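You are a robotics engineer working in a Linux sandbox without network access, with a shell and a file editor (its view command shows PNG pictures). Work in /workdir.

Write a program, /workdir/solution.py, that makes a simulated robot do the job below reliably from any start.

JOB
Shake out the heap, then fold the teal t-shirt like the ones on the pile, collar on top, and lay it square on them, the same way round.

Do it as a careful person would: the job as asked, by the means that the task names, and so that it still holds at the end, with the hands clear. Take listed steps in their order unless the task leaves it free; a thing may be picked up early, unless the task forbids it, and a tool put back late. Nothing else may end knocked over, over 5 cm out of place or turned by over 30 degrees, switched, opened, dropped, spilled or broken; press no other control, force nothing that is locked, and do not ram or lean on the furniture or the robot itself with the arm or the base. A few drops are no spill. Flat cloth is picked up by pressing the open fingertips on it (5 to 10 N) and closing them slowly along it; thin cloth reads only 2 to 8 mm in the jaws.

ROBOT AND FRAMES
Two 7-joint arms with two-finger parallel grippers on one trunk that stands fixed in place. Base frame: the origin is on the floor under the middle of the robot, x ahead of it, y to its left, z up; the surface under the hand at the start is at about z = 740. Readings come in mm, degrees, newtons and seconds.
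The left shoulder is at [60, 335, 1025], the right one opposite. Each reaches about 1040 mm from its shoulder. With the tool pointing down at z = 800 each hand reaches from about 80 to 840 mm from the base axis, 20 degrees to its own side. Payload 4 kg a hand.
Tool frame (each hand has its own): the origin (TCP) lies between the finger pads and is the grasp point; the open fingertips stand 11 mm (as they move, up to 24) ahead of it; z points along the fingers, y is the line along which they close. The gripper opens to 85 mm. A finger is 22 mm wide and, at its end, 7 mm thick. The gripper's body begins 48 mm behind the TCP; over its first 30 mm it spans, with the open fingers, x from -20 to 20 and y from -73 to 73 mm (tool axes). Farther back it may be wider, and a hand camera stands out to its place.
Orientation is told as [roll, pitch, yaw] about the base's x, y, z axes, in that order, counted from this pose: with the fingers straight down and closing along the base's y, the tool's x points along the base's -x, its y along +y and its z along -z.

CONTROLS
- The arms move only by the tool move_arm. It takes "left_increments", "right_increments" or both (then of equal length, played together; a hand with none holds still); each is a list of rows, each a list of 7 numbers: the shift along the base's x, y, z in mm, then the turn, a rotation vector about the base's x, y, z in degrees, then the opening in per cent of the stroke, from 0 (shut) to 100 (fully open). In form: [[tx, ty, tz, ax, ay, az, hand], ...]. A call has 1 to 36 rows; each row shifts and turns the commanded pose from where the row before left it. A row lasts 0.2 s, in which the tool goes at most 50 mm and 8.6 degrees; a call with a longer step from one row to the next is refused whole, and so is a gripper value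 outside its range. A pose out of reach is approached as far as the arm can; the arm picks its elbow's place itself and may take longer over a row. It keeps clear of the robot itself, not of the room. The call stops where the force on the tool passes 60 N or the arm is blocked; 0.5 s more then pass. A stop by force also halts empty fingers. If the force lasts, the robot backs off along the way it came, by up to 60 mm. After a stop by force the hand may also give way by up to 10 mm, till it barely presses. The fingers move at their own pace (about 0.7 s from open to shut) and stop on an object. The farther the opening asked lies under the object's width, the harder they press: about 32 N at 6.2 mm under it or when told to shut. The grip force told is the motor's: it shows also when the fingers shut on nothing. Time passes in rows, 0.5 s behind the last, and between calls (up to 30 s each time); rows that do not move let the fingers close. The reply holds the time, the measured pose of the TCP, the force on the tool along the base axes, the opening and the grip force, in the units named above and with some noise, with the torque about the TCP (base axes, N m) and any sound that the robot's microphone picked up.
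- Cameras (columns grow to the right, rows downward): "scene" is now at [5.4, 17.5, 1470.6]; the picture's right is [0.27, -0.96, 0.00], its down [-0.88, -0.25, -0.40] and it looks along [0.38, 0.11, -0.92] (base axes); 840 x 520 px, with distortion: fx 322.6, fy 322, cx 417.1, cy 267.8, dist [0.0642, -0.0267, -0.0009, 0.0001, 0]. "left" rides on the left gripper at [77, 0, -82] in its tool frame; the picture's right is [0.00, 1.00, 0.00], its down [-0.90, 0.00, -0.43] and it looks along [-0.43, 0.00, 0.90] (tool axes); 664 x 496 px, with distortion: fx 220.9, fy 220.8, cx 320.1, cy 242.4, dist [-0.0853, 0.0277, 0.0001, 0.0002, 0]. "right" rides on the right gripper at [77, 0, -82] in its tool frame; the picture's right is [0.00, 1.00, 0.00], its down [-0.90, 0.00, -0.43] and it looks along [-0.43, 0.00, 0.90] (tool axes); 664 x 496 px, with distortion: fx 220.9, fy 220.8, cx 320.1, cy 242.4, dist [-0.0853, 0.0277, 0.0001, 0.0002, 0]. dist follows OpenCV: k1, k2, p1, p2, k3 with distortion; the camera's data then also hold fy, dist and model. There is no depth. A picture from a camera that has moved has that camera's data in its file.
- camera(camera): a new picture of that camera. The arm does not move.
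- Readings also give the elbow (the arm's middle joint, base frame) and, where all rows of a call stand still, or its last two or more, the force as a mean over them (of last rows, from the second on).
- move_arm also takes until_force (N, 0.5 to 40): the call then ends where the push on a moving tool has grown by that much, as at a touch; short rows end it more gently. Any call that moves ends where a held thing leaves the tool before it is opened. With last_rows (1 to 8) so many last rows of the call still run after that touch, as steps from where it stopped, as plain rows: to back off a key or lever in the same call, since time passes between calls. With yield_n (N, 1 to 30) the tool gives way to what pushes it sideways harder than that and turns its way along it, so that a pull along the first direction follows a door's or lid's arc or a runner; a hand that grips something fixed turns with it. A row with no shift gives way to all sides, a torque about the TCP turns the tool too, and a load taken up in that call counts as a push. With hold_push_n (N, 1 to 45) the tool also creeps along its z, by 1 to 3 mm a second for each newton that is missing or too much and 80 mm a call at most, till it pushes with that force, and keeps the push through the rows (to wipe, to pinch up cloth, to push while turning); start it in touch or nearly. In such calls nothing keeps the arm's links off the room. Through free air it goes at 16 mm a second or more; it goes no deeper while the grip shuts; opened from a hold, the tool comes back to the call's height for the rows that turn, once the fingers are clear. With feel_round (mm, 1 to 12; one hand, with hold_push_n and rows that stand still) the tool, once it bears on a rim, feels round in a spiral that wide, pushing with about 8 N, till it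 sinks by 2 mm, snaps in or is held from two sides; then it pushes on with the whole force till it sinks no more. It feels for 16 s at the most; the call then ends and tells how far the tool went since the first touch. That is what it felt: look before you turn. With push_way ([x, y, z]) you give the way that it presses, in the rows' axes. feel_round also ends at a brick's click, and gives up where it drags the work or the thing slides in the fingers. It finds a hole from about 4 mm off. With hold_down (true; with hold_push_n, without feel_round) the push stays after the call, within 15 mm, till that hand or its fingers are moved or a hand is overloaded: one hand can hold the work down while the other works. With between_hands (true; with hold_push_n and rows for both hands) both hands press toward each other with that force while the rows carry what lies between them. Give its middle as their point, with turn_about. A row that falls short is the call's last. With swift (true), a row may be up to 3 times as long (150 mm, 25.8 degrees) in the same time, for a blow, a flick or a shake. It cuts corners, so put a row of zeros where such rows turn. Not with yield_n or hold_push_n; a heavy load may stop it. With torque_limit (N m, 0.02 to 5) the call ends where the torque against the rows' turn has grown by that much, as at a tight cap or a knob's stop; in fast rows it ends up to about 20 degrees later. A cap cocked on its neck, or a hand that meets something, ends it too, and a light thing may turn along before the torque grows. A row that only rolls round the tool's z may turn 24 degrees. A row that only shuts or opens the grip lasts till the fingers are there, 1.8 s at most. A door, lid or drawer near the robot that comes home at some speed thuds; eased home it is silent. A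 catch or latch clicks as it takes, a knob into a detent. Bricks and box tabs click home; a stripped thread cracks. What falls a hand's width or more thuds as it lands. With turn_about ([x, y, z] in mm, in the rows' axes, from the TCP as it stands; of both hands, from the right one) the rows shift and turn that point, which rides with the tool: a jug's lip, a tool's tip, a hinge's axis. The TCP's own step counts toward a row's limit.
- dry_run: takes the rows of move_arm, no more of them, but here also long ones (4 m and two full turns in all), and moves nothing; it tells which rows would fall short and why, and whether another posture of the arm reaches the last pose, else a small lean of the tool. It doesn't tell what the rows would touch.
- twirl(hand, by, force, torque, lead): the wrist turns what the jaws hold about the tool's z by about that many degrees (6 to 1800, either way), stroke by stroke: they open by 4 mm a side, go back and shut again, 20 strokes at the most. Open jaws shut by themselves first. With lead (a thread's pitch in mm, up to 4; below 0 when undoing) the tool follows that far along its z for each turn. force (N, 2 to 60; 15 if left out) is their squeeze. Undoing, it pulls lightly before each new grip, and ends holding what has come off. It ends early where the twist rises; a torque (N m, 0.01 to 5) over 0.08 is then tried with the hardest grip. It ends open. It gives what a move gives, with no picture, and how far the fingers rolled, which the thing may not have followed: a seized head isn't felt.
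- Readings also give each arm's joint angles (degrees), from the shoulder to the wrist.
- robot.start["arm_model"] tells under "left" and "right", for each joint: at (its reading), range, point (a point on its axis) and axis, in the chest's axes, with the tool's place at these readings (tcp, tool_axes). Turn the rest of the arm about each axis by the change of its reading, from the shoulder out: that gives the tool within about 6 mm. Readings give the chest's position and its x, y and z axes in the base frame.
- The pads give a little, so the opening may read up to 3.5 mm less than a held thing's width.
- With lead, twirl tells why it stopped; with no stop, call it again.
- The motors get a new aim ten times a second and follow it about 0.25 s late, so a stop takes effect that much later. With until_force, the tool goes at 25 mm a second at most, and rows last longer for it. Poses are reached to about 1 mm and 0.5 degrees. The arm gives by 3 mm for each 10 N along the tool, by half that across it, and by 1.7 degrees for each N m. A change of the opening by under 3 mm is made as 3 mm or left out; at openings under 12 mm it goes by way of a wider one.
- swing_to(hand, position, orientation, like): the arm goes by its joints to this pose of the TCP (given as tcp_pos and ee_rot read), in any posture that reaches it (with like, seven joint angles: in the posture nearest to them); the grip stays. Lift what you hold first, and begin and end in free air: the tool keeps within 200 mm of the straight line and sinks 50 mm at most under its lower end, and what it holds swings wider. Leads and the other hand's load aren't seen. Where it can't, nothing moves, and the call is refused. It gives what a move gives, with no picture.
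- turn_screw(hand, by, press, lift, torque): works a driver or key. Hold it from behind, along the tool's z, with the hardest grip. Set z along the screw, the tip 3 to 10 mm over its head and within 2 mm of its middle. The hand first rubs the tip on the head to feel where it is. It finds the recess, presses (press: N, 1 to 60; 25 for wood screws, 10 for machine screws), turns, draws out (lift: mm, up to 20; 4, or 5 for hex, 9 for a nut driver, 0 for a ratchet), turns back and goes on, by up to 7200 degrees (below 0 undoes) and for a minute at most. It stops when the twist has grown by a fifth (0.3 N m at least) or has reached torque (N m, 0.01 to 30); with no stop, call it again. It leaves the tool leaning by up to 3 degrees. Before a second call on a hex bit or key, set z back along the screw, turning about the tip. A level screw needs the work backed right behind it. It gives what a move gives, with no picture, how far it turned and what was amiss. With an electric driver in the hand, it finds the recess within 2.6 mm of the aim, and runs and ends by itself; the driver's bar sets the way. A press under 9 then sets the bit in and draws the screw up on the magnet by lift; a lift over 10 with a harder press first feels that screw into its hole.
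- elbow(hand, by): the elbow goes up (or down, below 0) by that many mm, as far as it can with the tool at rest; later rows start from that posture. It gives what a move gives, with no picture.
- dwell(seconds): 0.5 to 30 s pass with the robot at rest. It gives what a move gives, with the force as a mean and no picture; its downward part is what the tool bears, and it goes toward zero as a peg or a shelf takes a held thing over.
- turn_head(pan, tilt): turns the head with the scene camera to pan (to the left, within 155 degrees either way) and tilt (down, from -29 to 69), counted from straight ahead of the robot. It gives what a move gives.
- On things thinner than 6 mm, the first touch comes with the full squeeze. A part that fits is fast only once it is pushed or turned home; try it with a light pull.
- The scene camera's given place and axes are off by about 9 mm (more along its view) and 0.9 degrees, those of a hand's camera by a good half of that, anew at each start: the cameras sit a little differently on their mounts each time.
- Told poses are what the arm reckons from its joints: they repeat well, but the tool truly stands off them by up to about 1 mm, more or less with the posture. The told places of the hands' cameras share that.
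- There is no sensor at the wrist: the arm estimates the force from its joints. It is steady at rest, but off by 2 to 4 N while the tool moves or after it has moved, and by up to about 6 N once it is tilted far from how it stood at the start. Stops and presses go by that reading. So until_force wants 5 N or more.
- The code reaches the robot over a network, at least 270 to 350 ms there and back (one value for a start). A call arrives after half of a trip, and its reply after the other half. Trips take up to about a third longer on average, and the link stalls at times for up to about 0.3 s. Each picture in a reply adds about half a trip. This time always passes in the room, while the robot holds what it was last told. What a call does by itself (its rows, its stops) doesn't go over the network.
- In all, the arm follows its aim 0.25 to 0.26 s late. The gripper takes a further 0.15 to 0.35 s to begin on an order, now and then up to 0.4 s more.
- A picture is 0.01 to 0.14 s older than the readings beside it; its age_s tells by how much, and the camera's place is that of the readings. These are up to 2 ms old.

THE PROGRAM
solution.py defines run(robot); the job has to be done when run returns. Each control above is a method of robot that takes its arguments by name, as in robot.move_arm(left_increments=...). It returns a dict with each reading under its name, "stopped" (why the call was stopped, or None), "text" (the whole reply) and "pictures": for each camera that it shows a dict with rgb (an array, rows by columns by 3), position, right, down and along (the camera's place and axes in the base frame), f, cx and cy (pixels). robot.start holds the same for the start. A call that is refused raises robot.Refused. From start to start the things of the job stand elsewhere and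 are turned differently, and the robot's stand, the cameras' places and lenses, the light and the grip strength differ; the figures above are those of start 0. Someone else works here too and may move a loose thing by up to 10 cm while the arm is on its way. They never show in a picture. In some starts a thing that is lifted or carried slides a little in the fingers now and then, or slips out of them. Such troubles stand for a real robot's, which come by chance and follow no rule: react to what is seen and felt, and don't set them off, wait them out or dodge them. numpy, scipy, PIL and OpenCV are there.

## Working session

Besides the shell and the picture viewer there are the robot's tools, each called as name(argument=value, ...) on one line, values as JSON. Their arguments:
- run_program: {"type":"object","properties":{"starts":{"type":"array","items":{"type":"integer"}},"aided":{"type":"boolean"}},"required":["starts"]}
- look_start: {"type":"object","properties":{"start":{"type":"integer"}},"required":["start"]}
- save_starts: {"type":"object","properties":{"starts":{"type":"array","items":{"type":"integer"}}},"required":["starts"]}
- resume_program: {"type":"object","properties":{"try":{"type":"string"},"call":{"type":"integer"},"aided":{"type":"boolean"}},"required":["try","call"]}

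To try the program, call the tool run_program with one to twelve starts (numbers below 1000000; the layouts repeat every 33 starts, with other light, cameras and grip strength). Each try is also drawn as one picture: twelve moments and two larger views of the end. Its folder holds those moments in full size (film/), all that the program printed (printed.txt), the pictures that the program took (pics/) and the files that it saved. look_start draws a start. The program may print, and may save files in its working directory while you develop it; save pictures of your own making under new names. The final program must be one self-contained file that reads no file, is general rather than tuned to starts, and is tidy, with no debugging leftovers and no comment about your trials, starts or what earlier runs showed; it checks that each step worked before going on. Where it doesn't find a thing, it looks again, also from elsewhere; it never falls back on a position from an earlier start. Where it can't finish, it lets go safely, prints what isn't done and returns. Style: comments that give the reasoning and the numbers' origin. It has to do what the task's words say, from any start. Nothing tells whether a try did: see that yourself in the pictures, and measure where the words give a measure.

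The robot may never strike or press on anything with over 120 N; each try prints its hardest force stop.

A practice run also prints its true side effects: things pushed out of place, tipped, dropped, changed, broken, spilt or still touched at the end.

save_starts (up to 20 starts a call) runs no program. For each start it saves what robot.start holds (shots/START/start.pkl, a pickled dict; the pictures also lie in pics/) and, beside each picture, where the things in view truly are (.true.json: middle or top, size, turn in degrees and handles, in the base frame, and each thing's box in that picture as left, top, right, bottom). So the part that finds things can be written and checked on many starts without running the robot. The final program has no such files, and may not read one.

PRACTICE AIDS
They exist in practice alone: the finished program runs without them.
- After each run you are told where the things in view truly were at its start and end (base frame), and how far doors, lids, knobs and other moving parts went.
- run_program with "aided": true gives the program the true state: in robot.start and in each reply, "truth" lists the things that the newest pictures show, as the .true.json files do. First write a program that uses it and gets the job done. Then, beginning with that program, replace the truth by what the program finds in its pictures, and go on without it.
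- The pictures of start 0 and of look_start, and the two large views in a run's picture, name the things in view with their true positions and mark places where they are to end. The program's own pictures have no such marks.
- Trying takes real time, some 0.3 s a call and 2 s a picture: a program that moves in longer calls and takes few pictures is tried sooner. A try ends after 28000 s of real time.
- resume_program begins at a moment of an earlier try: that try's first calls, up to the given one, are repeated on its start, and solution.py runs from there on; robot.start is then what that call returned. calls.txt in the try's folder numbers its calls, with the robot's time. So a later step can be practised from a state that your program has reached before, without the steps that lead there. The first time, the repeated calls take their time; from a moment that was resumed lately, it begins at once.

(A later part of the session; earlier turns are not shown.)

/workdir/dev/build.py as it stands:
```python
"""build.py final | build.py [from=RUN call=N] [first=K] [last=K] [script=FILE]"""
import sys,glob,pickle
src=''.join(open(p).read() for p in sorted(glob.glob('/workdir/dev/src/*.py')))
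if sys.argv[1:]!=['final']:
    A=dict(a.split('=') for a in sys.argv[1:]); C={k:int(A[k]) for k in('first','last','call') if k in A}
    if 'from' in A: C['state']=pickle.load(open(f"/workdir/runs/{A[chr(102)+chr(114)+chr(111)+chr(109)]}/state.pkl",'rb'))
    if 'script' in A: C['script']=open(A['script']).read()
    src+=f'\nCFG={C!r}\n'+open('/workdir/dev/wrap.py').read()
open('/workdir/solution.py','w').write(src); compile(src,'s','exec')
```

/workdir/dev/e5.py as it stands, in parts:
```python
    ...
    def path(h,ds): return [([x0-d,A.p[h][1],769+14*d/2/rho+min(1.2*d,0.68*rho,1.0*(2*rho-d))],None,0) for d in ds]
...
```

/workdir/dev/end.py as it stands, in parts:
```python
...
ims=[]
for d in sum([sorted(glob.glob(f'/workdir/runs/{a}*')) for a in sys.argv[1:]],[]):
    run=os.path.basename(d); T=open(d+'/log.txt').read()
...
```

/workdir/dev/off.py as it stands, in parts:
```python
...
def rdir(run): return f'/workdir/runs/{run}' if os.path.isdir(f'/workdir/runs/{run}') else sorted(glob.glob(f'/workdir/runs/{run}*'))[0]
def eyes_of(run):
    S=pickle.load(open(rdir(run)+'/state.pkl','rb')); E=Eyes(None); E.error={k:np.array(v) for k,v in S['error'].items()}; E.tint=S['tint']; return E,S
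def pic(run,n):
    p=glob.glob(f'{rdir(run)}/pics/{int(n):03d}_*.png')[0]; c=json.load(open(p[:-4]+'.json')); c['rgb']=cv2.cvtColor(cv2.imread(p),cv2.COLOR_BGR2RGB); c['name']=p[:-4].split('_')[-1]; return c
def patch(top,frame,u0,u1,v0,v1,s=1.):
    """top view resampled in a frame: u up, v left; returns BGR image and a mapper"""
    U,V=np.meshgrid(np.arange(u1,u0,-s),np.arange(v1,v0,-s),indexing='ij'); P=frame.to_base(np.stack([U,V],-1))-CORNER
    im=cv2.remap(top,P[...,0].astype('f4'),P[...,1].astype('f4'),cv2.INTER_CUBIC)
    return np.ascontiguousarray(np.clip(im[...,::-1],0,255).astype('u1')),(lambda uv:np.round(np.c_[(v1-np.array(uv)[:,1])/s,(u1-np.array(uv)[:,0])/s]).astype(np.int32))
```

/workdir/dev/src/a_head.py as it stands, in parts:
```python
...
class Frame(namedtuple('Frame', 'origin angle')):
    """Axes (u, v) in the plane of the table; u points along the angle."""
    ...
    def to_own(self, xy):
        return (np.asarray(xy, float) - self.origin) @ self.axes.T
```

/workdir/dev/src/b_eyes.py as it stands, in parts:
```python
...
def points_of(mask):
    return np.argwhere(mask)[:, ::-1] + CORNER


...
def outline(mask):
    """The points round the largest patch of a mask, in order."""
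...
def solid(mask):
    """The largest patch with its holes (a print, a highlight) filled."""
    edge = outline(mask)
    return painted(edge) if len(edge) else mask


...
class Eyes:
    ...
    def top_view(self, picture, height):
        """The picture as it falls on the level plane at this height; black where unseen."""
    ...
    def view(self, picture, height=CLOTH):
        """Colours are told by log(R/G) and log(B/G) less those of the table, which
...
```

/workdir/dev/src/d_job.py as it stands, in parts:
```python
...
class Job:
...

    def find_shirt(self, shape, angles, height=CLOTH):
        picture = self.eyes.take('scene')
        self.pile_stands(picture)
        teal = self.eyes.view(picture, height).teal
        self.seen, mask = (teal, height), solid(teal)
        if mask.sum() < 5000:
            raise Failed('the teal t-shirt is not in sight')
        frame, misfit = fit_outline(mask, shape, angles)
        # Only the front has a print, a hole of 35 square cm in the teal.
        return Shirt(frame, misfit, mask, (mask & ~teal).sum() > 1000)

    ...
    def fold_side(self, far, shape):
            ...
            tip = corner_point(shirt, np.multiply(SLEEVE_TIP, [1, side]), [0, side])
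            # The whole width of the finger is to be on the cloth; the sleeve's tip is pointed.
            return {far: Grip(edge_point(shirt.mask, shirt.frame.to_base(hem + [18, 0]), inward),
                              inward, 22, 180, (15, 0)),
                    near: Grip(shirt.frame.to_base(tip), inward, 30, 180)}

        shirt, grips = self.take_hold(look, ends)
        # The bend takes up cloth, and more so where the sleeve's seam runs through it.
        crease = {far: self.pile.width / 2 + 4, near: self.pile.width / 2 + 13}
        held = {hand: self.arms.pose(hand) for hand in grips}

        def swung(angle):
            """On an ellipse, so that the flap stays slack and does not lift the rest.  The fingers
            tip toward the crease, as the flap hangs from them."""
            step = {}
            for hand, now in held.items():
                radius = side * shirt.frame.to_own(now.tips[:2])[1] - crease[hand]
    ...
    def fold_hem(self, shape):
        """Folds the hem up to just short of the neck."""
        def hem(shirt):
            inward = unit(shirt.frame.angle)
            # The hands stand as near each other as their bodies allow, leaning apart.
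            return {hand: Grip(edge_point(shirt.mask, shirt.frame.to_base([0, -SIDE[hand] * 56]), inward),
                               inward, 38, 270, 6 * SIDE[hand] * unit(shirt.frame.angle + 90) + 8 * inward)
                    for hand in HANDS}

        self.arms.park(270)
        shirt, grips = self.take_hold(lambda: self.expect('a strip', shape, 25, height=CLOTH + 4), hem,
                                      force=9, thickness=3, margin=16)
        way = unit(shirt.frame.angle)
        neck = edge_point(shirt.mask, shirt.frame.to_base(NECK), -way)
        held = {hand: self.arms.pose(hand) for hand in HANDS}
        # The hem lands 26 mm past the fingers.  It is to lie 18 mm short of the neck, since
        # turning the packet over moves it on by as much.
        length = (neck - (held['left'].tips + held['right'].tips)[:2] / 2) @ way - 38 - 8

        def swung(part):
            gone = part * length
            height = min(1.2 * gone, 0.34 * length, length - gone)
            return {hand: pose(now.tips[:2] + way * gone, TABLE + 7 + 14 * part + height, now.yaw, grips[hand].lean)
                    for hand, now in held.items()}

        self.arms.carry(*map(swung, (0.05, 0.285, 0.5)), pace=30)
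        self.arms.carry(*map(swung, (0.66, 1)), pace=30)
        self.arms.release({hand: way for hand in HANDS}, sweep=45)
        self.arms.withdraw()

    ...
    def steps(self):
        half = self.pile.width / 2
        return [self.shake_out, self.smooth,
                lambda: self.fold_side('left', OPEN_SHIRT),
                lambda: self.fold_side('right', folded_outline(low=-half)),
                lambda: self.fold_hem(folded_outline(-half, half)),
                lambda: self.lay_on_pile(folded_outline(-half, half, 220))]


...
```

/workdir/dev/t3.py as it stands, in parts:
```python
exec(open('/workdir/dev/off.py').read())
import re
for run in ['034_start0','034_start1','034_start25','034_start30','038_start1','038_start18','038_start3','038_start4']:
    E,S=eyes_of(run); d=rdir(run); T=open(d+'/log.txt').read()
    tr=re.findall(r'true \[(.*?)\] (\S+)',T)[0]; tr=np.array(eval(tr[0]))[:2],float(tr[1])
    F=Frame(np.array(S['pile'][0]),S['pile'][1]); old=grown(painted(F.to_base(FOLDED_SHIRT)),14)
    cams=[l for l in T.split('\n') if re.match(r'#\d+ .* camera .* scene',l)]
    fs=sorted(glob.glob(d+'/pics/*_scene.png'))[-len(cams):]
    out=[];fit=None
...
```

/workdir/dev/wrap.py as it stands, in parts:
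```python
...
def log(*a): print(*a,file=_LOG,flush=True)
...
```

View /workdir/dev/s.jpg

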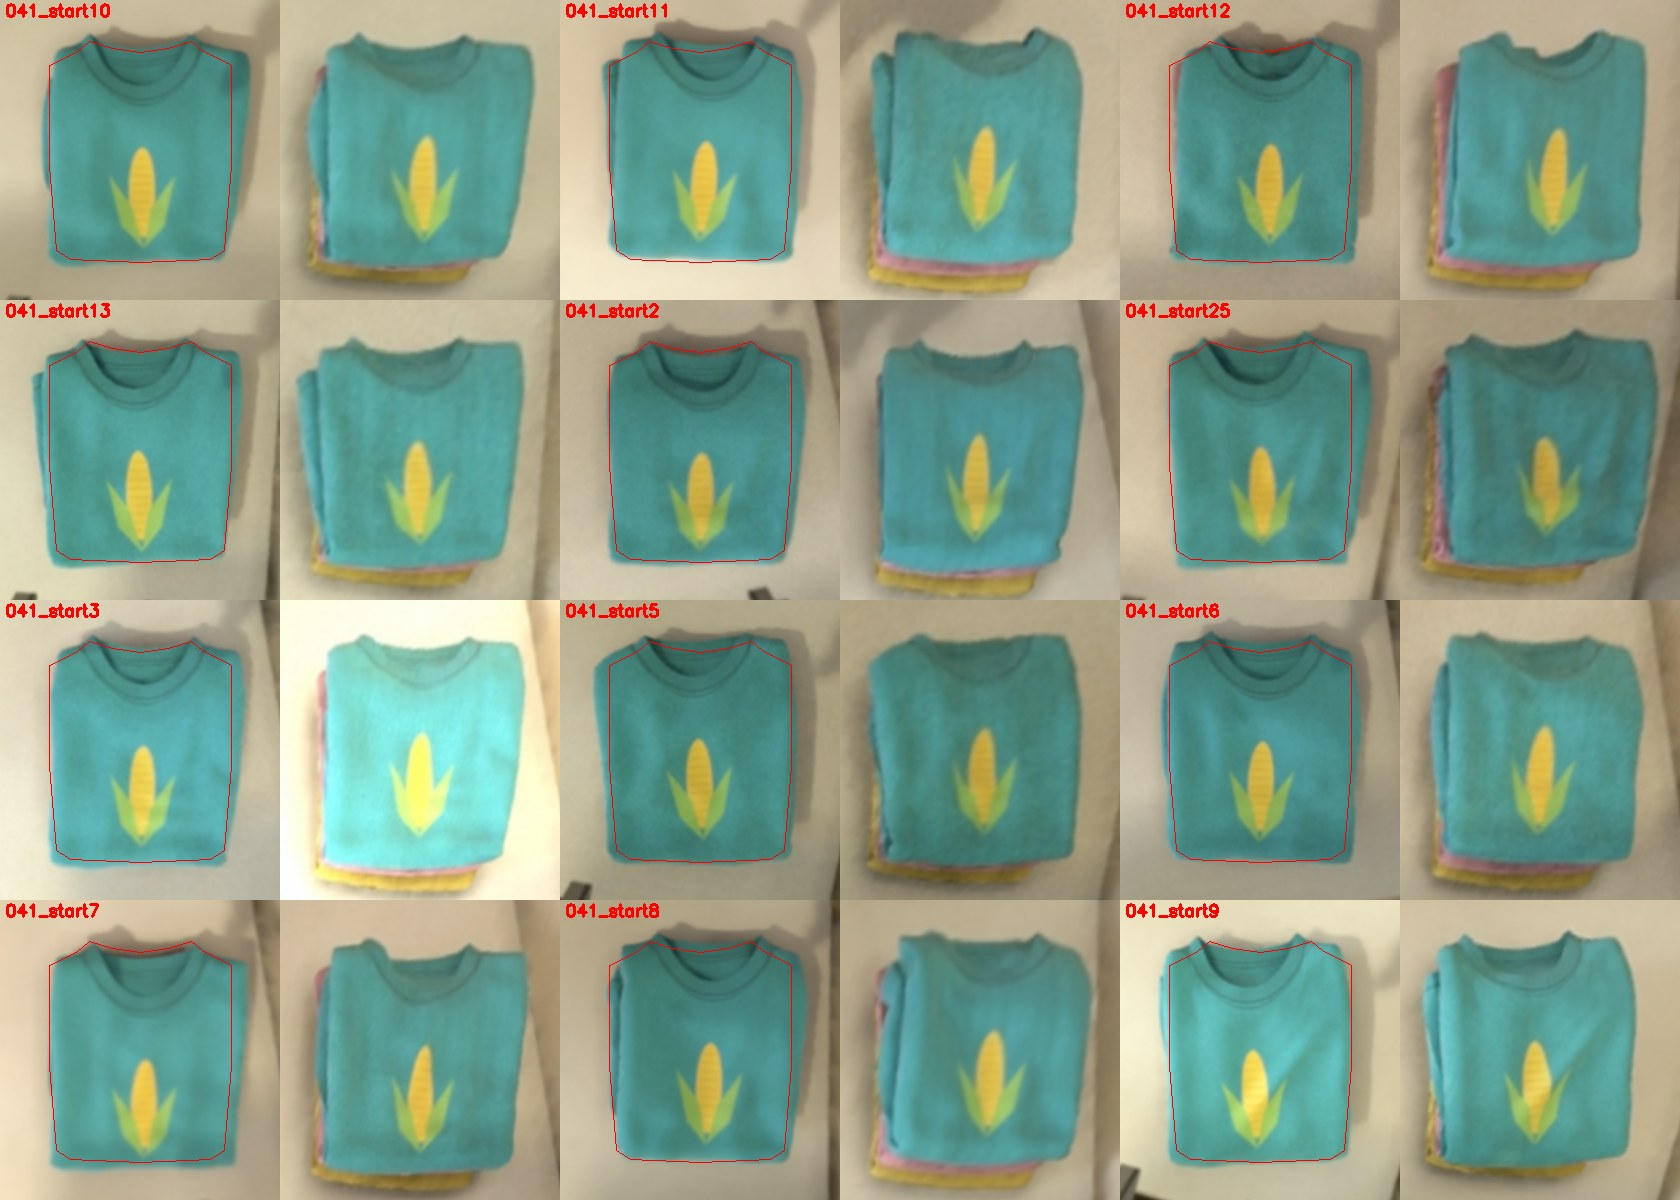

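```bash
cd /workdir/dev; cat > hg.py <<'E'
"""hg.py RUN... : strip, packet (top views), hanging in the middle, hanging over the pile"""
exec(open('/workdir/dev/off.py').read())
import re
rows=[]
for run in sys.argv[1:]:
    d=rdir(run); E,S=eyes_of(run); T=open(d+'/log.txt').read()
    cams=[l for l in T.split('\n') if re.match(r'#\d+ .* camera .* scene',l)]
    fs=sorted(glob.glob(d+'/pics/*_scene.png'))[-len(cams):]; r=[]
    L=[f for l,f in zip(cams,fs) if 'find_shirt' in l][-2:]
    for f,w,h in zip(L,(260,260),(480,300)):
        c=pic(run,os.path.basename(f)[:3]); k=solid(E.view(c,750).teal); s=h/300
        im,mp=patch(E.top_view(c,750),Frame(points_of(k).mean(0),0),-h/2,h/2,-w/2,w/2,s); r.append(cv2.resize(im,(int(w/s),300)))
    for f in [f for l,f in zip(cams,fs) if 'take<lay_on' in l][-2:]:
        im=cv2.imread(f); x=im.astype('f4')+4; m=(np.log(x[...,2]/x[...,1])<-.45)&(x[...,1]>40); cy,cx=np.median(np.argwhere(m),0).astype(int); cx=min(cx,740); cy=max(cy,75)
        r.append(cv2.resize(im[cy-75:cy+75,cx-100:cx+100],(400,300),interpolation=cv2.INTER_CUBIC))
    im=(255*(np.hstack(r)/255.)**.75).astype('u1'); cv2.putText(im,run,(5,20),0,.6,(0,0,255),2); rows.append(im)
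cv2.imwrite('/workdir/dev/s.jpg',np.vstack(rows),[1,88])
E
python3 hg.py 041_start13 041_start11 041_start10 041_start12
```

```text
(no output)
```

View /workdir/dev/s.jpg

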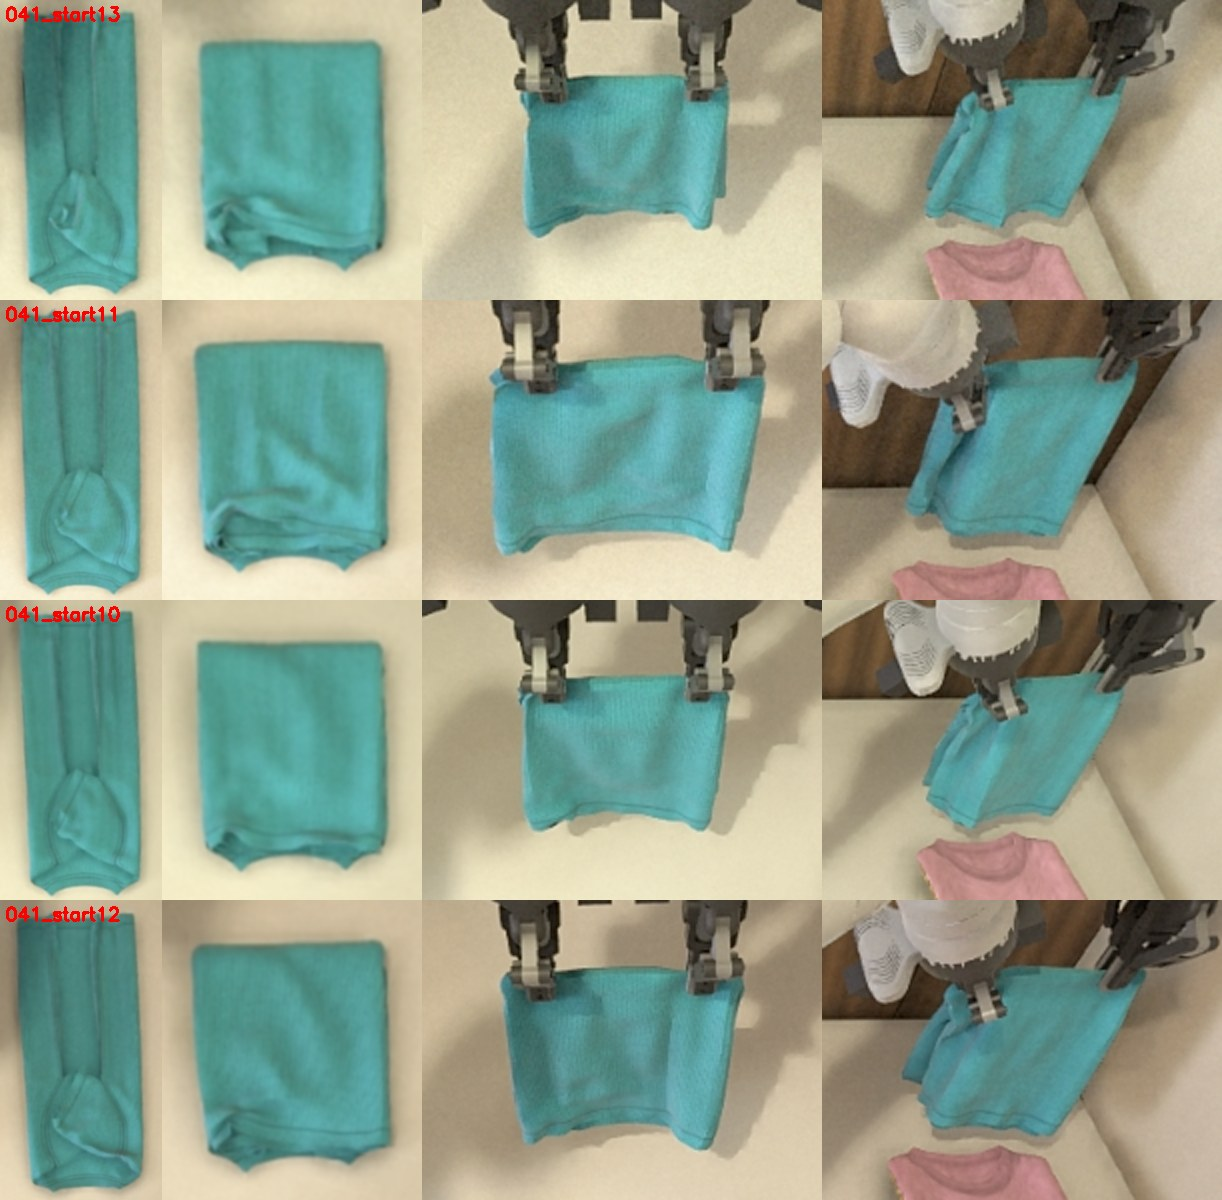

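```bash
cd /workdir/dev; python3 - <<'E'
p='src/d_job.py'; s=open(p).read()
def rep(a,b):
    global s
    assert s.count(a)==1,(a,s.count(a)); s=s.replace(a,b)
rep("crease = {far: self.pile.width / 2 + 4, near: self.pile.width / 2 + 13}","crease = {far: self.pile.width / 2 - 3, near: self.pile.width / 2 + (10 if far == 'left' else 3)}")
rep("@ way - 38 - 8","@ way - 38 - 14")
rep("        half = self.pile.width / 2\n","        half = self.pile.width / 2 - 4\n")
open(p,'w').write(s)
E
python3 build.py
```

```text
(no output)
```

run_program(starts=[1004,1005,1006,1007,1009,1010,1011,1012,1013,1014,1016,1017])

```text
start 1004: the program ran to its end; ended at 333 s after 185 calls; force stops 0; side effects: none; picture: runs/042_start1004/film.png
truly, at the start (base frame, mm): teal t-shirt middle [466.0, 17.0, 742.0], its own corners (two of the hem, then the upper outer ends) [[228.0, 174.0, 742.0], [241.0, -158.0, 742.0], [591.0, -230.0, 743.0], [571.0, 274.0, 743.0]], the middle of its top edge [669.0, 25.0, 742.0], 100% lying open; folded pink t-shirt middle [497.0, -425.0, 771.0], turned -96.0 degrees; folded yellow t-shirt middle [494.0, -438.0, 750.0], turned -99.0 degrees
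truly, at the end (base frame, mm): teal t-shirt middle [491.0, -426.0, 795.0], its own corners (two of the hem, then the upper outer ends) [[570.0, -403.0, 790.0], [565.0, -471.0, 792.0], [548.0, -378.0, 798.0], [512.0, -471.0, 803.0]], the middle of its top edge [605.0, -440.0, 783.0], 28% lying open; folded pink t-shirt middle [497.0, -424.0, 771.0], turned -96.0 degrees; folded yellow t-shirt middle [494.0, -438.0, 750.0], turned -99.0 degrees

start 1005: the program ran to its end; ended at 379 s after 218 calls; force stops 0; side effects: none; picture: runs/042_start1005/film.png
truly, at the start (base frame, mm): teal t-shirt middle [475.0, 13.0, 742.0], its own corners (two of the hem, then the upper outer ends) [[257.0, 197.0, 742.0], [231.0, -135.0, 742.0], [570.0, -247.0, 743.0], [609.0, 256.0, 743.0]], the middle of its top edge [677.0, -2.0, 742.0], 100% lying open; folded pink t-shirt middle [378.0, -373.0, 771.0], turned -97.0 degrees; folded yellow t-shirt middle [376.0, -387.0, 750.0], turned -100.0 degrees
truly, at the end (base frame, mm): teal t-shirt middle [363.0, -375.0, 794.0], its own corners (two of the hem, then the upper outer ends) [[441.0, -354.0, 788.0], [435.0, -433.0, 792.0], [422.0, -328.0, 799.0], [389.0, -430.0, 798.0]], the middle of its top edge [478.0, -404.0, 783.0], 29% lying open; folded pink t-shirt middle [378.0, -373.0, 771.0], turned -97.0 degrees; folded yellow t-shirt middle [376.0, -387.0, 750.0], turned -100.0 degrees

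start 1006: the program ran to its end; ended at 330 s after 185 calls; force stops 0; side effects: none; picture: runs/042_start1006/film.png
truly, at the start (base frame, mm): teal t-shirt middle [493.0, 55.0, 742.0], its own corners (two of the hem, then the upper outer ends) [[293.0, 258.0, 742.0], [237.0, -71.0, 742.0], [564.0, -213.0, 743.0], [648.0, 285.0, 742.0]], the middle of its top edge [693.0, 21.0, 742.0], 100% lying open; folded pink t-shirt middle [470.0, -341.0, 771.0], turned -99.0 degrees; folded yellow t-shirt middle [467.0, -355.0, 750.0], turned -102.0 degrees
truly, at the end (base frame, mm): teal t-shirt middle [459.0, -342.0, 793.0], its own corners (two of the hem, then the upper outer ends) [[550.0, -317.0, 791.0], [539.0, -395.0, 790.0], [512.0, -290.0, 797.0], [494.0, -395.0, 802.0]], the middle of its top edge [573.0, -356.0, 783.0], 28% lying open; folded pink t-shirt middle [470.0, -341.0, 771.0], turned -99.0 degrees; folded yellow t-shirt middle [467.0, -355.0, 750.0], turned -102.0 degrees

start 1007: the program ran to its end; ended at 332 s after 186 calls; force stops 0; side effects: none; picture: runs/042_start1007/film.png
truly, at the start (base frame, mm): teal t-shirt middle [505.0, 1.0, 742.0], its own corners (two of the hem, then the upper outer ends) [[288.0, 186.0, 742.0], [261.0, -146.0, 742.0], [599.0, -259.0, 743.0], [640.0, 244.0, 743.0]], the middle of its top edge [707.0, -15.0, 742.0], 100% lying open; folded pink t-shirt middle [515.0, -390.0, 771.0], turned -79.0 degrees; folded yellow t-shirt middle [517.0, -392.0, 750.0], turned -82.0 degrees
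truly, at the end (base frame, mm): teal t-shirt middle [513.0, -395.0, 794.0], its own corners (two of the hem, then the upper outer ends) [[578.0, -357.0, 789.0], [588.0, -407.0, 790.0], [561.0, -331.0, 795.0], [567.0, -440.0, 797.0]], the middle of its top edge [634.0, -379.0, 778.0], 28% lying open; folded pink t-shirt middle [515.0, -390.0, 771.0], turned -79.0 degrees; folded yellow t-shirt middle [517.0, -392.0, 750.0], turned -82.0 degrees

start 1009: the program ran to its end; ended at 316 s after 169 calls; force stops 0; side effects: none; picture: runs/042_start1009/film.png
truly, at the start (base frame, mm): teal t-shirt middle [485.0, 48.0, 742.0], its own corners (two of the hem, then the upper outer ends) [[280.0, 247.0, 742.0], [232.0, -83.0, 742.0], [562.0, -218.0, 743.0], [635.0, 281.0, 743.0]], the middle of its top edge [686.0, 18.0, 742.0], 100% lying open; folded pink t-shirt middle [400.0, -415.0, 771.0], turned -94.0 degrees; folded yellow t-shirt middle [398.0, -427.0, 750.0], turned -96.0 degrees
truly, at the end (base frame, mm): teal t-shirt middle [396.0, -418.0, 793.0], its own corners (two of the hem, then the upper outer ends) [[481.0, -374.0, 786.0], [482.0, -479.0, 786.0], [452.0, -370.0, 792.0], [450.0, -465.0, 798.0]], the middle of its top edge [514.0, -433.0, 782.0], 29% lying open; folded pink t-shirt middle [400.0, -415.0, 771.0], turned -94.0 degrees; folded yellow t-shirt middle [398.0, -427.0, 750.0], turned -96.0 degrees

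start 1010: the program ran to its end; ended at 337 s after 189 calls; force stops 0; side effects: none; picture: runs/042_start1010/film.png
truly, at the start (base frame, mm): teal t-shirt middle [487.0, 12.0, 742.0], its own corners (two of the hem, then the upper outer ends) [[256.0, 179.0, 742.0], [255.0, -154.0, 742.0], [601.0, -241.0, 743.0], [602.0, 264.0, 743.0]], the middle of its top edge [690.0, 11.0, 742.0], 100% lying open; folded pink t-shirt middle [457.0, -395.0, 771.0], turned -109.0 degrees; folded yellow t-shirt middle [452.0, -400.0, 750.0], turned -112.0 degrees
truly, at the end (base frame, mm): teal t-shirt middle [453.0, -395.0, 794.0], its own corners (two of the hem, then the upper outer ends) [[553.0, -383.0, 785.0], [521.0, -455.0, 787.0], [519.0, -363.0, 794.0], [476.0, -460.0, 801.0]], the middle of its top edge [567.0, -434.0, 780.0], 28% lying open; folded pink t-shirt middle [457.0, -395.0, 771.0], turned -109.0 degrees; folded yellow t-shirt middle [452.0, -400.0, 750.0], turned -112.0 degrees

start 1011: the program ran to its end; ended at 328 s after 186 calls; force stops 0; side effects: none; picture: runs/042_start1011/film.png
truly, at the start (base frame, mm): teal t-shirt middle [447.0, 44.0, 742.0], its own corners (two of the hem, then the upper outer ends) [[211.0, 204.0, 742.0], [220.0, -129.0, 742.0], [569.0, -205.0, 743.0], [555.0, 300.0, 743.0]], the middle of its top edge [650.0, 50.0, 742.0], 100% lying open; folded pink t-shirt middle [507.0, -414.0, 771.0], turned -96.0 degrees; folded yellow t-shirt middle [505.0, -428.0, 750.0], turned -98.0 degrees
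truly, at the end (base frame, mm): teal t-shirt middle [499.0, -414.0, 794.0], its own corners (two of the hem, then the upper outer ends) [[583.0, -386.0, 791.0], [572.0, -469.0, 787.0], [554.0, -365.0, 792.0], [533.0, -465.0, 797.0]], the middle of its top edge [623.0, -427.0, 779.0], 28% lying open; folded pink t-shirt middle [507.0, -414.0, 771.0], turned -96.0 degrees; folded yellow t-shirt middle [505.0, -428.0, 750.0], turned -98.0 degrees

start 1012: the program ran to its end; ended at 315 s after 171 calls; force stops 0; side effects: none; picture: runs/042_start1012/film.png
truly, at the start (base frame, mm): teal t-shirt middle [500.0, 3.0, 742.0], its own corners (two of the hem, then the upper outer ends) [[291.0, 197.0, 742.0], [250.0, -133.0, 742.0], [583.0, -261.0, 743.0], [645.0, 239.0, 743.0]], the middle of its top edge [701.0, -22.0, 742.0], 100% lying open; folded pink t-shirt middle [423.0, -429.0, 771.0], turned -85.0 degrees; folded yellow t-shirt middle [425.0, -435.0, 750.0], turned -88.0 degrees
truly, at the end (base frame, mm): teal t-shirt middle [413.0, -435.0, 795.0], its own corners (two of the hem, then the upper outer ends) [[479.0, -401.0, 790.0], [495.0, -482.0, 788.0], [463.0, -382.0, 801.0], [459.0, -470.0, 805.0]], the middle of its top edge [531.0, -429.0, 783.0], 28% lying open; folded pink t-shirt middle [423.0, -429.0, 771.0], turned -85.0 degrees; folded yellow t-shirt middle [425.0, -435.0, 750.0], turned -88.0 degrees

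start 1013: the program ran to its end; ended at 308 s after 172 calls; force stops 0; side effects: none; picture: runs/042_start1013/film.png
truly, at the start (base frame, mm): teal t-shirt middle [503.0, 7.0, 742.0], its own corners (two of the hem, then the upper outer ends) [[259.0, 155.0, 742.0], [286.0, -177.0, 742.0], [638.0, -235.0, 743.0], [597.0, 268.0, 743.0]], the middle of its top edge [705.0, 24.0, 742.0], 100% lying open; folded pink t-shirt middle [377.0, -377.0, 771.0], turned -76.0 degrees; folded yellow t-shirt middle [379.0, -379.0, 750.0], turned -79.0 degrees
truly, at the end (base frame, mm): teal t-shirt middle [370.0, -380.0, 794.0], its own corners (two of the hem, then the upper outer ends) [[443.0, -328.0, 788.0], [459.0, -400.0, 788.0], [405.0, -316.0, 795.0], [430.0, -416.0, 805.0]], the middle of its top edge [486.0, -353.0, 783.0], 28% lying open; folded pink t-shirt middle [377.0, -377.0, 771.0], turned -76.0 degrees; folded yellow t-shirt middle [379.0, -379.0, 750.0], turned -79.0 degrees

start 1014: the program ran to its end; ended at 319 s after 173 calls; force stops 0; side effects: none; picture: runs/042_start1014/film.png
truly, at the start (base frame, mm): teal t-shirt middle [488.0, 9.0, 742.0], its own corners (two of the hem, then the upper outer ends) [[286.0, 210.0, 742.0], [233.0, -118.0, 742.0], [561.0, -258.0, 743.0], [642.0, 240.0, 743.0]], the middle of its top edge [688.0, -24.0, 742.0], 100% lying open; folded pink t-shirt middle [497.0, -398.0, 771.0], turned -99.0 degrees; folded yellow t-shirt middle [494.0, -412.0, 750.0], turned -101.0 degrees
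truly, at the end (base frame, mm): teal t-shirt middle [484.0, -399.0, 793.0], its own corners (two of the hem, then the upper outer ends) [[571.0, -360.0, 786.0], [559.0, -446.0, 787.0], [542.0, -350.0, 795.0], [532.0, -461.0, 796.0]], the middle of its top edge [607.0, -425.0, 782.0], 29% lying open; folded pink t-shirt middle [497.0, -398.0, 771.0], turned -99.0 degrees; folded yellow t-shirt middle [494.0, -412.0, 750.0], turned -101.0 degrees

start 1016: the program ran to its end; ended at 311 s after 170 calls; force stops 0; side effects: none; picture: runs/042_start1016/film.png
truly, at the start (base frame, mm): teal t-shirt middle [482.0, 41.0, 742.0], its own corners (two of the hem, then the upper outer ends) [[283.0, 245.0, 742.0], [225.0, -83.0, 742.0], [552.0, -227.0, 743.0], [638.0, 270.0, 743.0]], the middle of its top edge [682.0, 6.0, 742.0], 100% lying open; folded pink t-shirt middle [478.0, -386.0, 771.0], turned -93.0 degrees; folded yellow t-shirt middle [476.0, -397.0, 750.0], turned -95.0 degrees
truly, at the end (base frame, mm): teal t-shirt middle [469.0, -391.0, 795.0], its own corners (two of the hem, then the upper outer ends) [[555.0, -363.0, 791.0], [538.0, -422.0, 799.0], [520.0, -336.0, 797.0], [509.0, -450.0, 806.0]], the middle of its top edge [582.0, -409.0, 783.0], 28% lying open; folded pink t-shirt middle [478.0, -386.0, 771.0], turned -93.0 degrees; folded yellow t-shirt middle [476.0, -397.0, 750.0], turned -95.0 degrees

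start 1017: the program ran to its end; ended at 309 s after 170 calls; force stops 0; side effects: none; picture: runs/042_start1017/film.png
truly, at the start (base frame, mm): teal t-shirt middle [472.0, 108.0, 742.0], its own corners (two of the hem, then the upper outer ends) [[221.0, 242.0, 742.0], [265.0, -88.0, 742.0], [619.0, -127.0, 743.0], [552.0, 373.0, 743.0]], the middle of its top edge [673.0, 135.0, 742.0], 100% lying open; folded pink t-shirt middle [513.0, -355.0, 771.0], turned -100.0 degrees; folded yellow t-shirt middle [510.0, -368.0, 750.0], turned -102.0 degrees
truly, at the end (base frame, mm): teal t-shirt middle [501.0, -355.0, 794.0], its own corners (two of the hem, then the upper outer ends) [[596.0, -332.0, 786.0], [589.0, -424.0, 790.0], [555.0, -311.0, 800.0], [533.0, -406.0, 805.0]], the middle of its top edge [610.0, -380.0, 783.0], 28% lying open; folded pink t-shirt middle [513.0, -355.0, 771.0], turned -100.0 degrees; folded yellow t-shirt middle [510.0, -368.0, 750.0], turned -102.0 degrees
```

```bash
cd /workdir/dev; python3 end.py 042; cat ../runs/042*/printed.txt
```

```text
042_start1004    u -113..114 v -99..88 rect 227x187 turn -1.0 fill 0.92 []
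042_start1005    u -122..113 v -105..92 rect 231x190 turn -3.2 fill 0.92 []
042_start1006    u -121..116 v -94..96 rect 232x187 turn 3.8 fill 0.92 []
042_start1007    u -114..121 v -102..85 rect 236x183 turn -1.9 fill 0.92 []
042_start1009    u -112..122 v -103..91 rect 233x193 turn -3.0 fill 0.90 []
042_start1010    u -111..119 v -97..92 rect 229x189 turn -1.3 fill 0.91 []
042_start1011    u -119..120 v -94..89 rect 236x183 turn -2.4 fill 0.93 []
042_start1012    u -117..118 v -106..89 rect 235x195 turn -2.1 fill 0.88 []
042_start1013    u -115..121 v -95..90 rect 236x184 turn -0.8 fill 0.91 []
042_start1014    u -121..119 v -97..95 rect 240x192 turn -0.7 fill 0.90 []
042_start1016    u -116..118 v -103..86 rect 231x187 turn -5.6 fill 0.89 []
042_start1017    u -115..112 v -100..92 rect 228x192 turn -0.7 fill 0.90 []
```

View /workdir/dev/s.jpg

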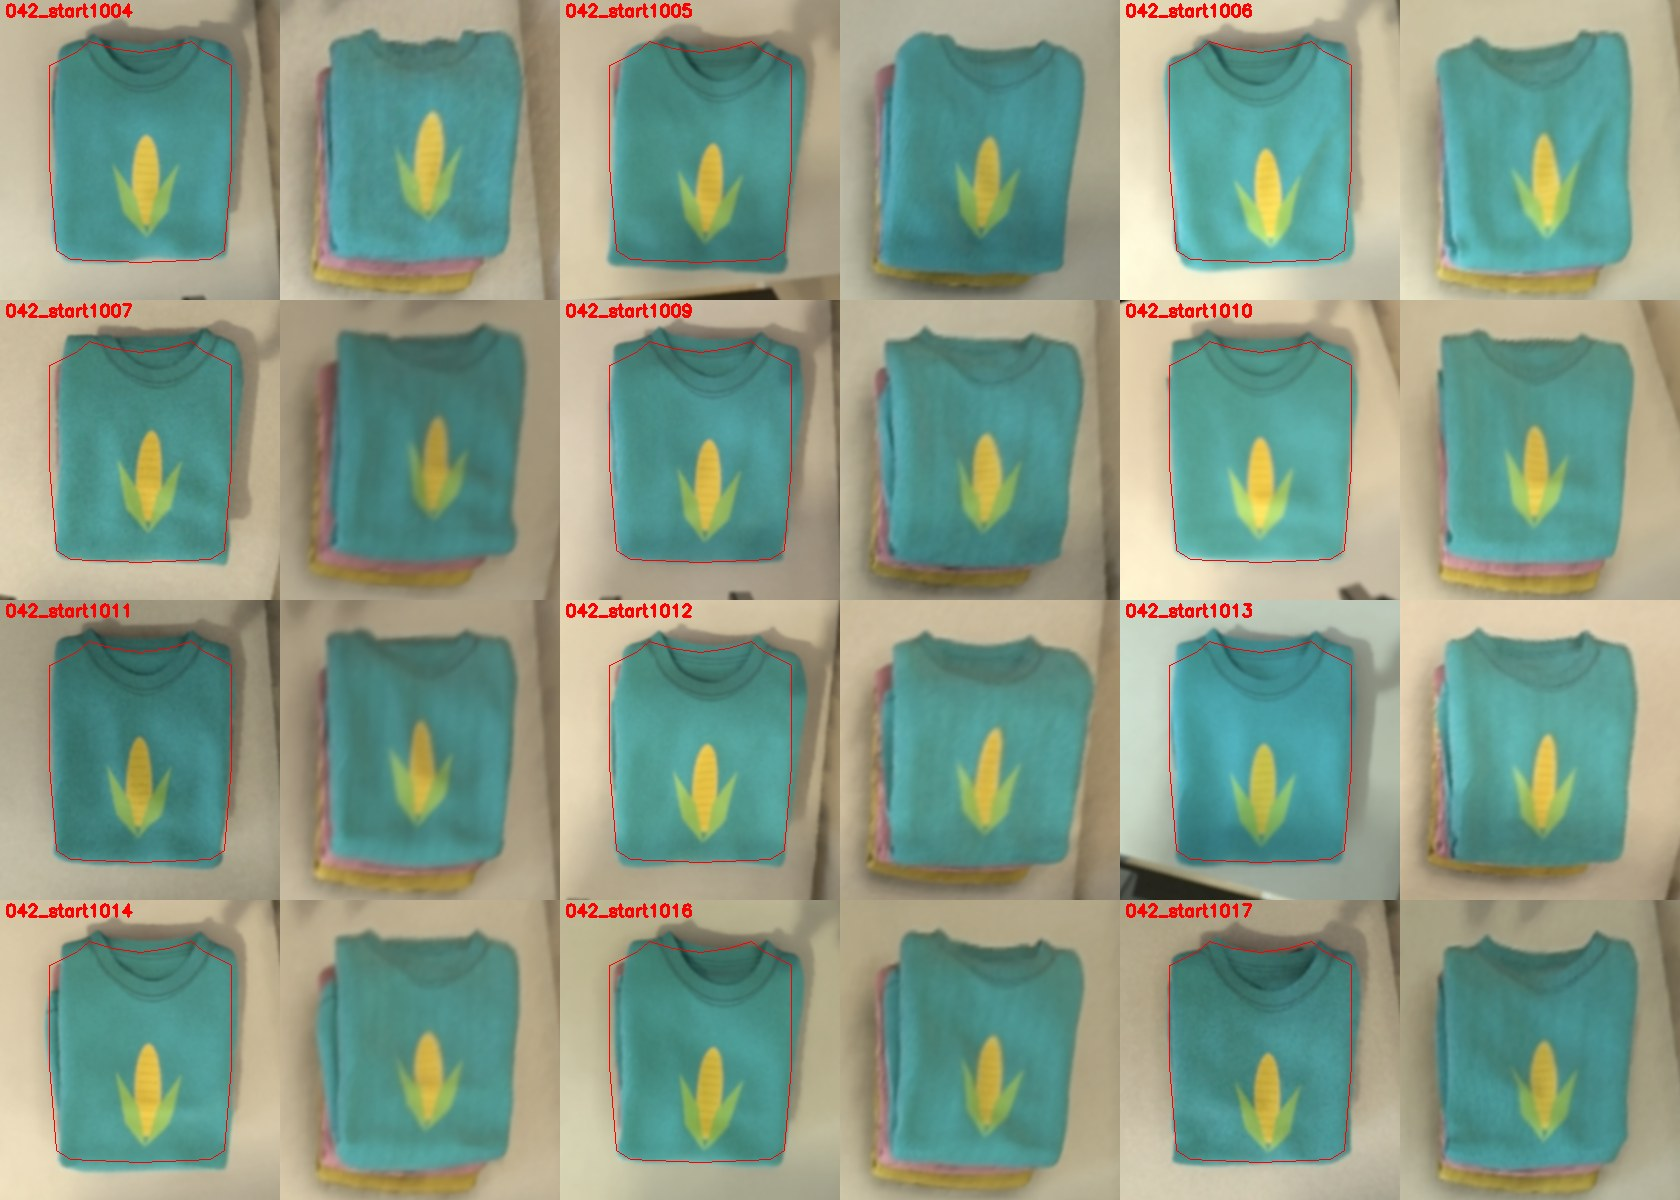

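```bash
cd /workdir/dev; for r in ../runs/04[12]*; do echo -n "$(basename $r) "; grep misfit $r/log.txt | awk '{printf "%s ", $6}'; echo -n ' | '; grep -A2 'sweep_shut<pinch' $r/log.txt | grep '^    [lr]' | awk '{sub("gap","",$11); printf "%s ", $11}'; echo -n '| min '; grep -A2 'carry<' $r/log.txt | grep '^    [lr]' | awk '{sub("gap","",$11); print $11}' | sort -n | head -1; done; python3 seq.py 042_start1005
```

```text
041_start10 2 9 5 6 4 5  | 3.6 3.2 2.0 2.9 2.9 2.3 4.9 4.3 6.5 7.6 | min 2.0
041_start11 3 10 6 5 5 6  | 3.8 3.8 3.1 2.8 2.8 2.4 3.5 6.3 6.6 6.6 | min 2.4
041_start12 3 16 9 8 9 8 8  | 3.3 2.1 2.1 2.1 2.4 2.4 6.0 5.7 6.9 7.2 | min 2.1
041_start13 3 9 6 5 4 6  | 4.4 4.4 2.5 4.0 3.2 3.6 6.8 4.8 7.6 8.0 | min 2.5
041_start2 3 10 9 7 6 5 7  | 4.1 4.1 2.2 2.2 2.2 3.3 5.9 6.3 7.0 7.8 | min 2.2
041_start25 3 10 6 6 5 5  | 4.3 4.3 2.3 2.3 2.3 2.9 4.3 4.9 7.5 7.2 | min 2.3
041_start3 3 10 9 7 5 5 4  | 4.3 4.9 2.3 2.3 2.3 2.3 6.8 6.5 7.9 8.8 | min 2.3
041_start5 3 18 14 11 12 10 8  | 2.6 4.5 2.9 3.5 2.6 2.6 5.1 3.5 7.7 7.7 | min 1.9
041_start6 2 9 5 5 5 5  | 4.5 4.8 2.4 3.2 2.4 2.4 8.0 6.7 7.7 8.3 | min 2.4
041_start7 2 8 5 4 5 6  | 4.4 4.4 3.6 2.3 2.3 2.9 6.4 7.5 6.8 7.5 | min 2.0
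041_start8 2 9 5 6 4 10  | 3.2 3.2 2.0 2.4 2.7 2.4 7.7 6.5 6.0 7.7 | min 2.0
041_start9 3 13 9 7 5 5 6  | 4.5 4.0 2.4 2.9 2.4 3.5 7.7 6.4 8.3 8.3 | min 2.4
042_start1004 2 18 16 13 10 10 8  | 4.8 2.2 1.9 2.2 2.2 3.0 7.0 5.9 7.0 7.8 | min 1.9
042_start1005 2 29 23 20 19 15 12 11 8  | 2.0 2.0 2.0 2.3 2.3 2.0 6.0 4.0 6.8 8.1 | min 2.0
042_start1006 2 13 8 7 5 5 7  | 4.3 3.5 2.4 2.4 3.5 2.7 5.9 5.9 8.1 8.1 | min 2.4
042_start1007 3 19 11 10 10 9 7  | 3.2 2.4 2.4 2.4 2.8 2.8 7.6 6.8 6.4 6.8 | min 2.0
042_start1009 3 9 6 4 4 4  | 4.3 4.3 2.5 2.5 3.6 2.9 7.2 7.6 7.9 7.6 | min 2.5
042_start1010 3 11 8 7 6 4 6  | 3.6 4.1 3.6 3.6 2.7 2.7 5.6 6.8 7.1 8.0 | min 2.7
042_start1011 3 9 8 6 6 4 3  | 4.8 3.6 2.5 2.5 2.5 2.5 6.5 4.8 7.2 7.2 | min 2.5
042_start1012 3 9 6 5 4 4  | 3.6 3.6 2.4 2.4 2.4 2.4 7.2 5.2 7.6 7.6 | min 2.4
042_start1013 3 11 7 6 5 5  | 3.1 3.1 2.3 2.1 2.3 2.1 6.8 7.5 6.8 6.8 | min 2.1
042_start1014 2 8 5 4 4 4  | 4.1 4.1 2.9 1.9 2.9 2.9 5.5 3.6 6.5 7.2 | min 1.9
042_start1016 2 9 5 5 4 3  | 3.3 4.8 2.4 2.4 2.4 2.4 5.9 7.3 7.7 7.9 | min 2.4
042_start1017 3 10 7 5 5 6  | 3.3 4.0 2.0 2.6 2.3 3.6 3.3 6.9 7.3 6.3 | min 2.0
```

View /workdir/dev/s.jpg

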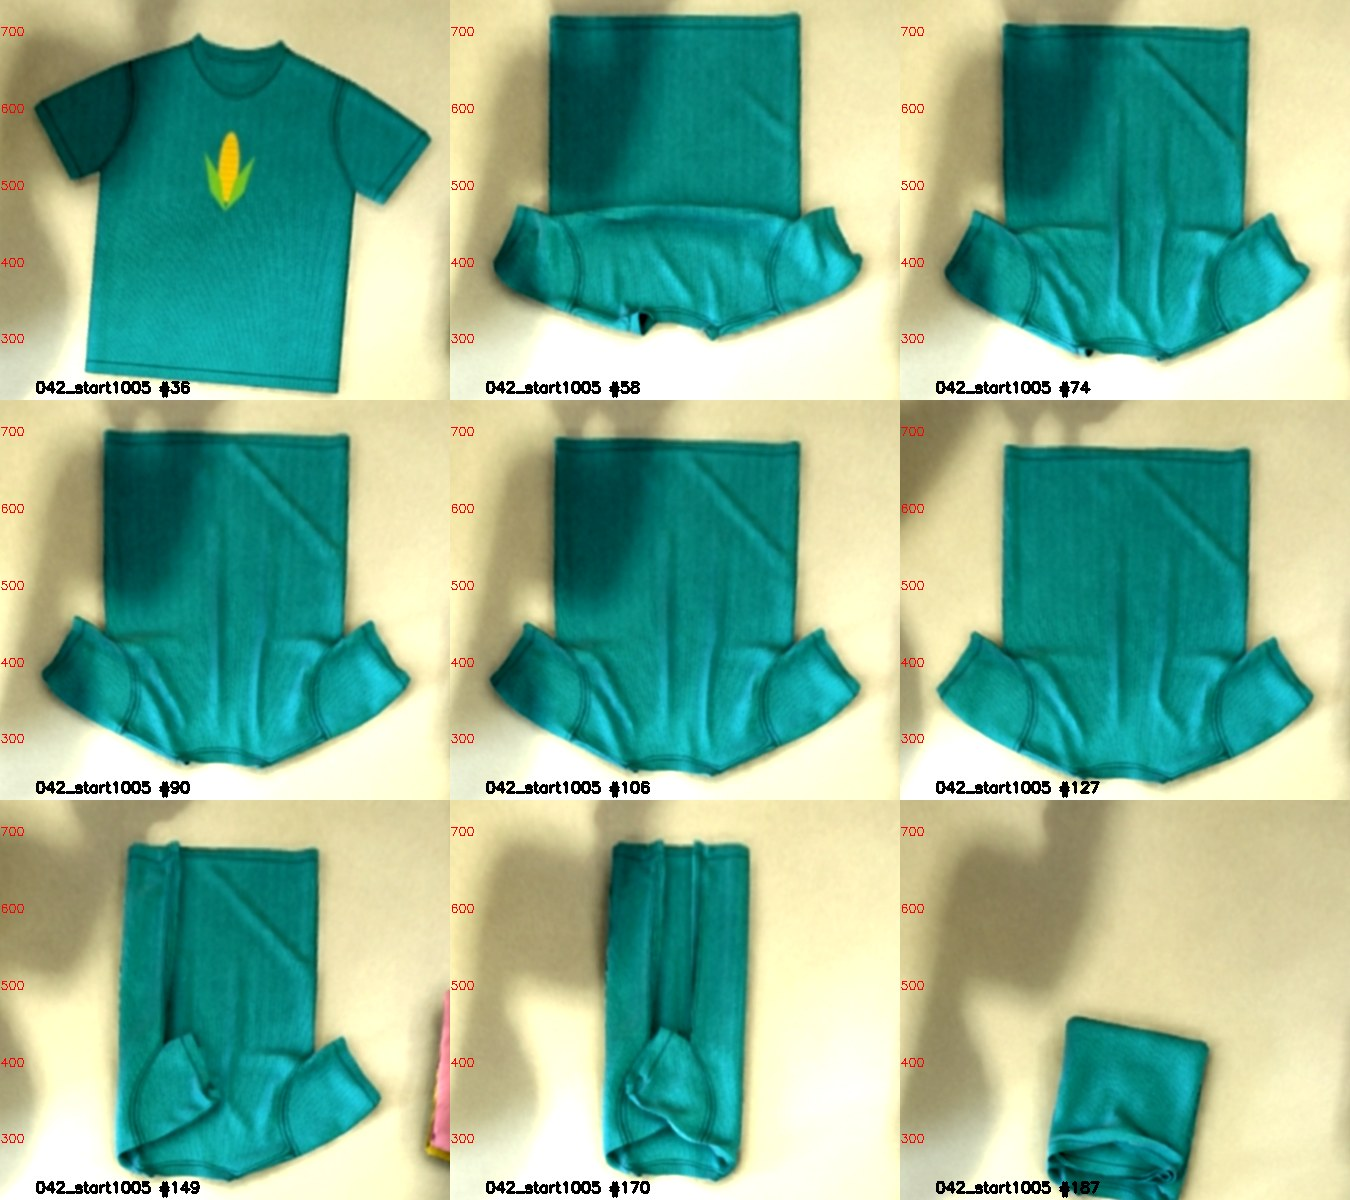

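```bash
cd /workdir/dev; cat > pk.py <<'E'
"""pk.py RUNGLOB : the packet after the hem fold, strip outline in red"""
exec(open('/workdir/dev/off.py').read())
import re
ims=[]
for d in sum([sorted(glob.glob(f'/workdir/runs/{a}*')) for a in sys.argv[1:]],[]):
    run=os.path.basename(d); E,S=eyes_of(run); T=open(d+'/log.txt').read()
    cams=[l for l in T.split('\n') if re.match(r'#\d+ .* camera .* scene',l)]
    fs=sorted(glob.glob(d+'/pics/*_scene.png'))[-len(cams):]
    L=[f for l,f in zip(cams,fs) if 'find_shirt' in l][-2:]
    a,b=[pic(run,os.path.basename(f)[:3]) for f in L]; k=solid(E.view(a,748).teal); F=Frame(np.array([350,points_of(k)[:,1].mean()]),0)
    im,mp=patch(E.top_view(b,748),F,-160,140,-115,115,1.); g=np.median(im[100:200,80:150,1]); im=np.clip((im.astype('f4')*(130/g)-130)*1.5+130,0,255).astype('u1')
    cv2.polylines(im,[mp(F.to_own(outline(k)))],True,(0,0,255),1); cv2.putText(im,run[3:].replace('start',''),(2,14),0,.5,(0,0,0),2); ims.append(im)
n=6
while len(ims)%n: ims.append(ims[0]*0)
cv2.imwrite('/workdir/dev/s.jpg',np.vstack([np.hstack(ims[i:i+n]) for i in range(0,len(ims),n)]),[1,88])
E
python3 pk.py 042
```

```text
(no output)
```

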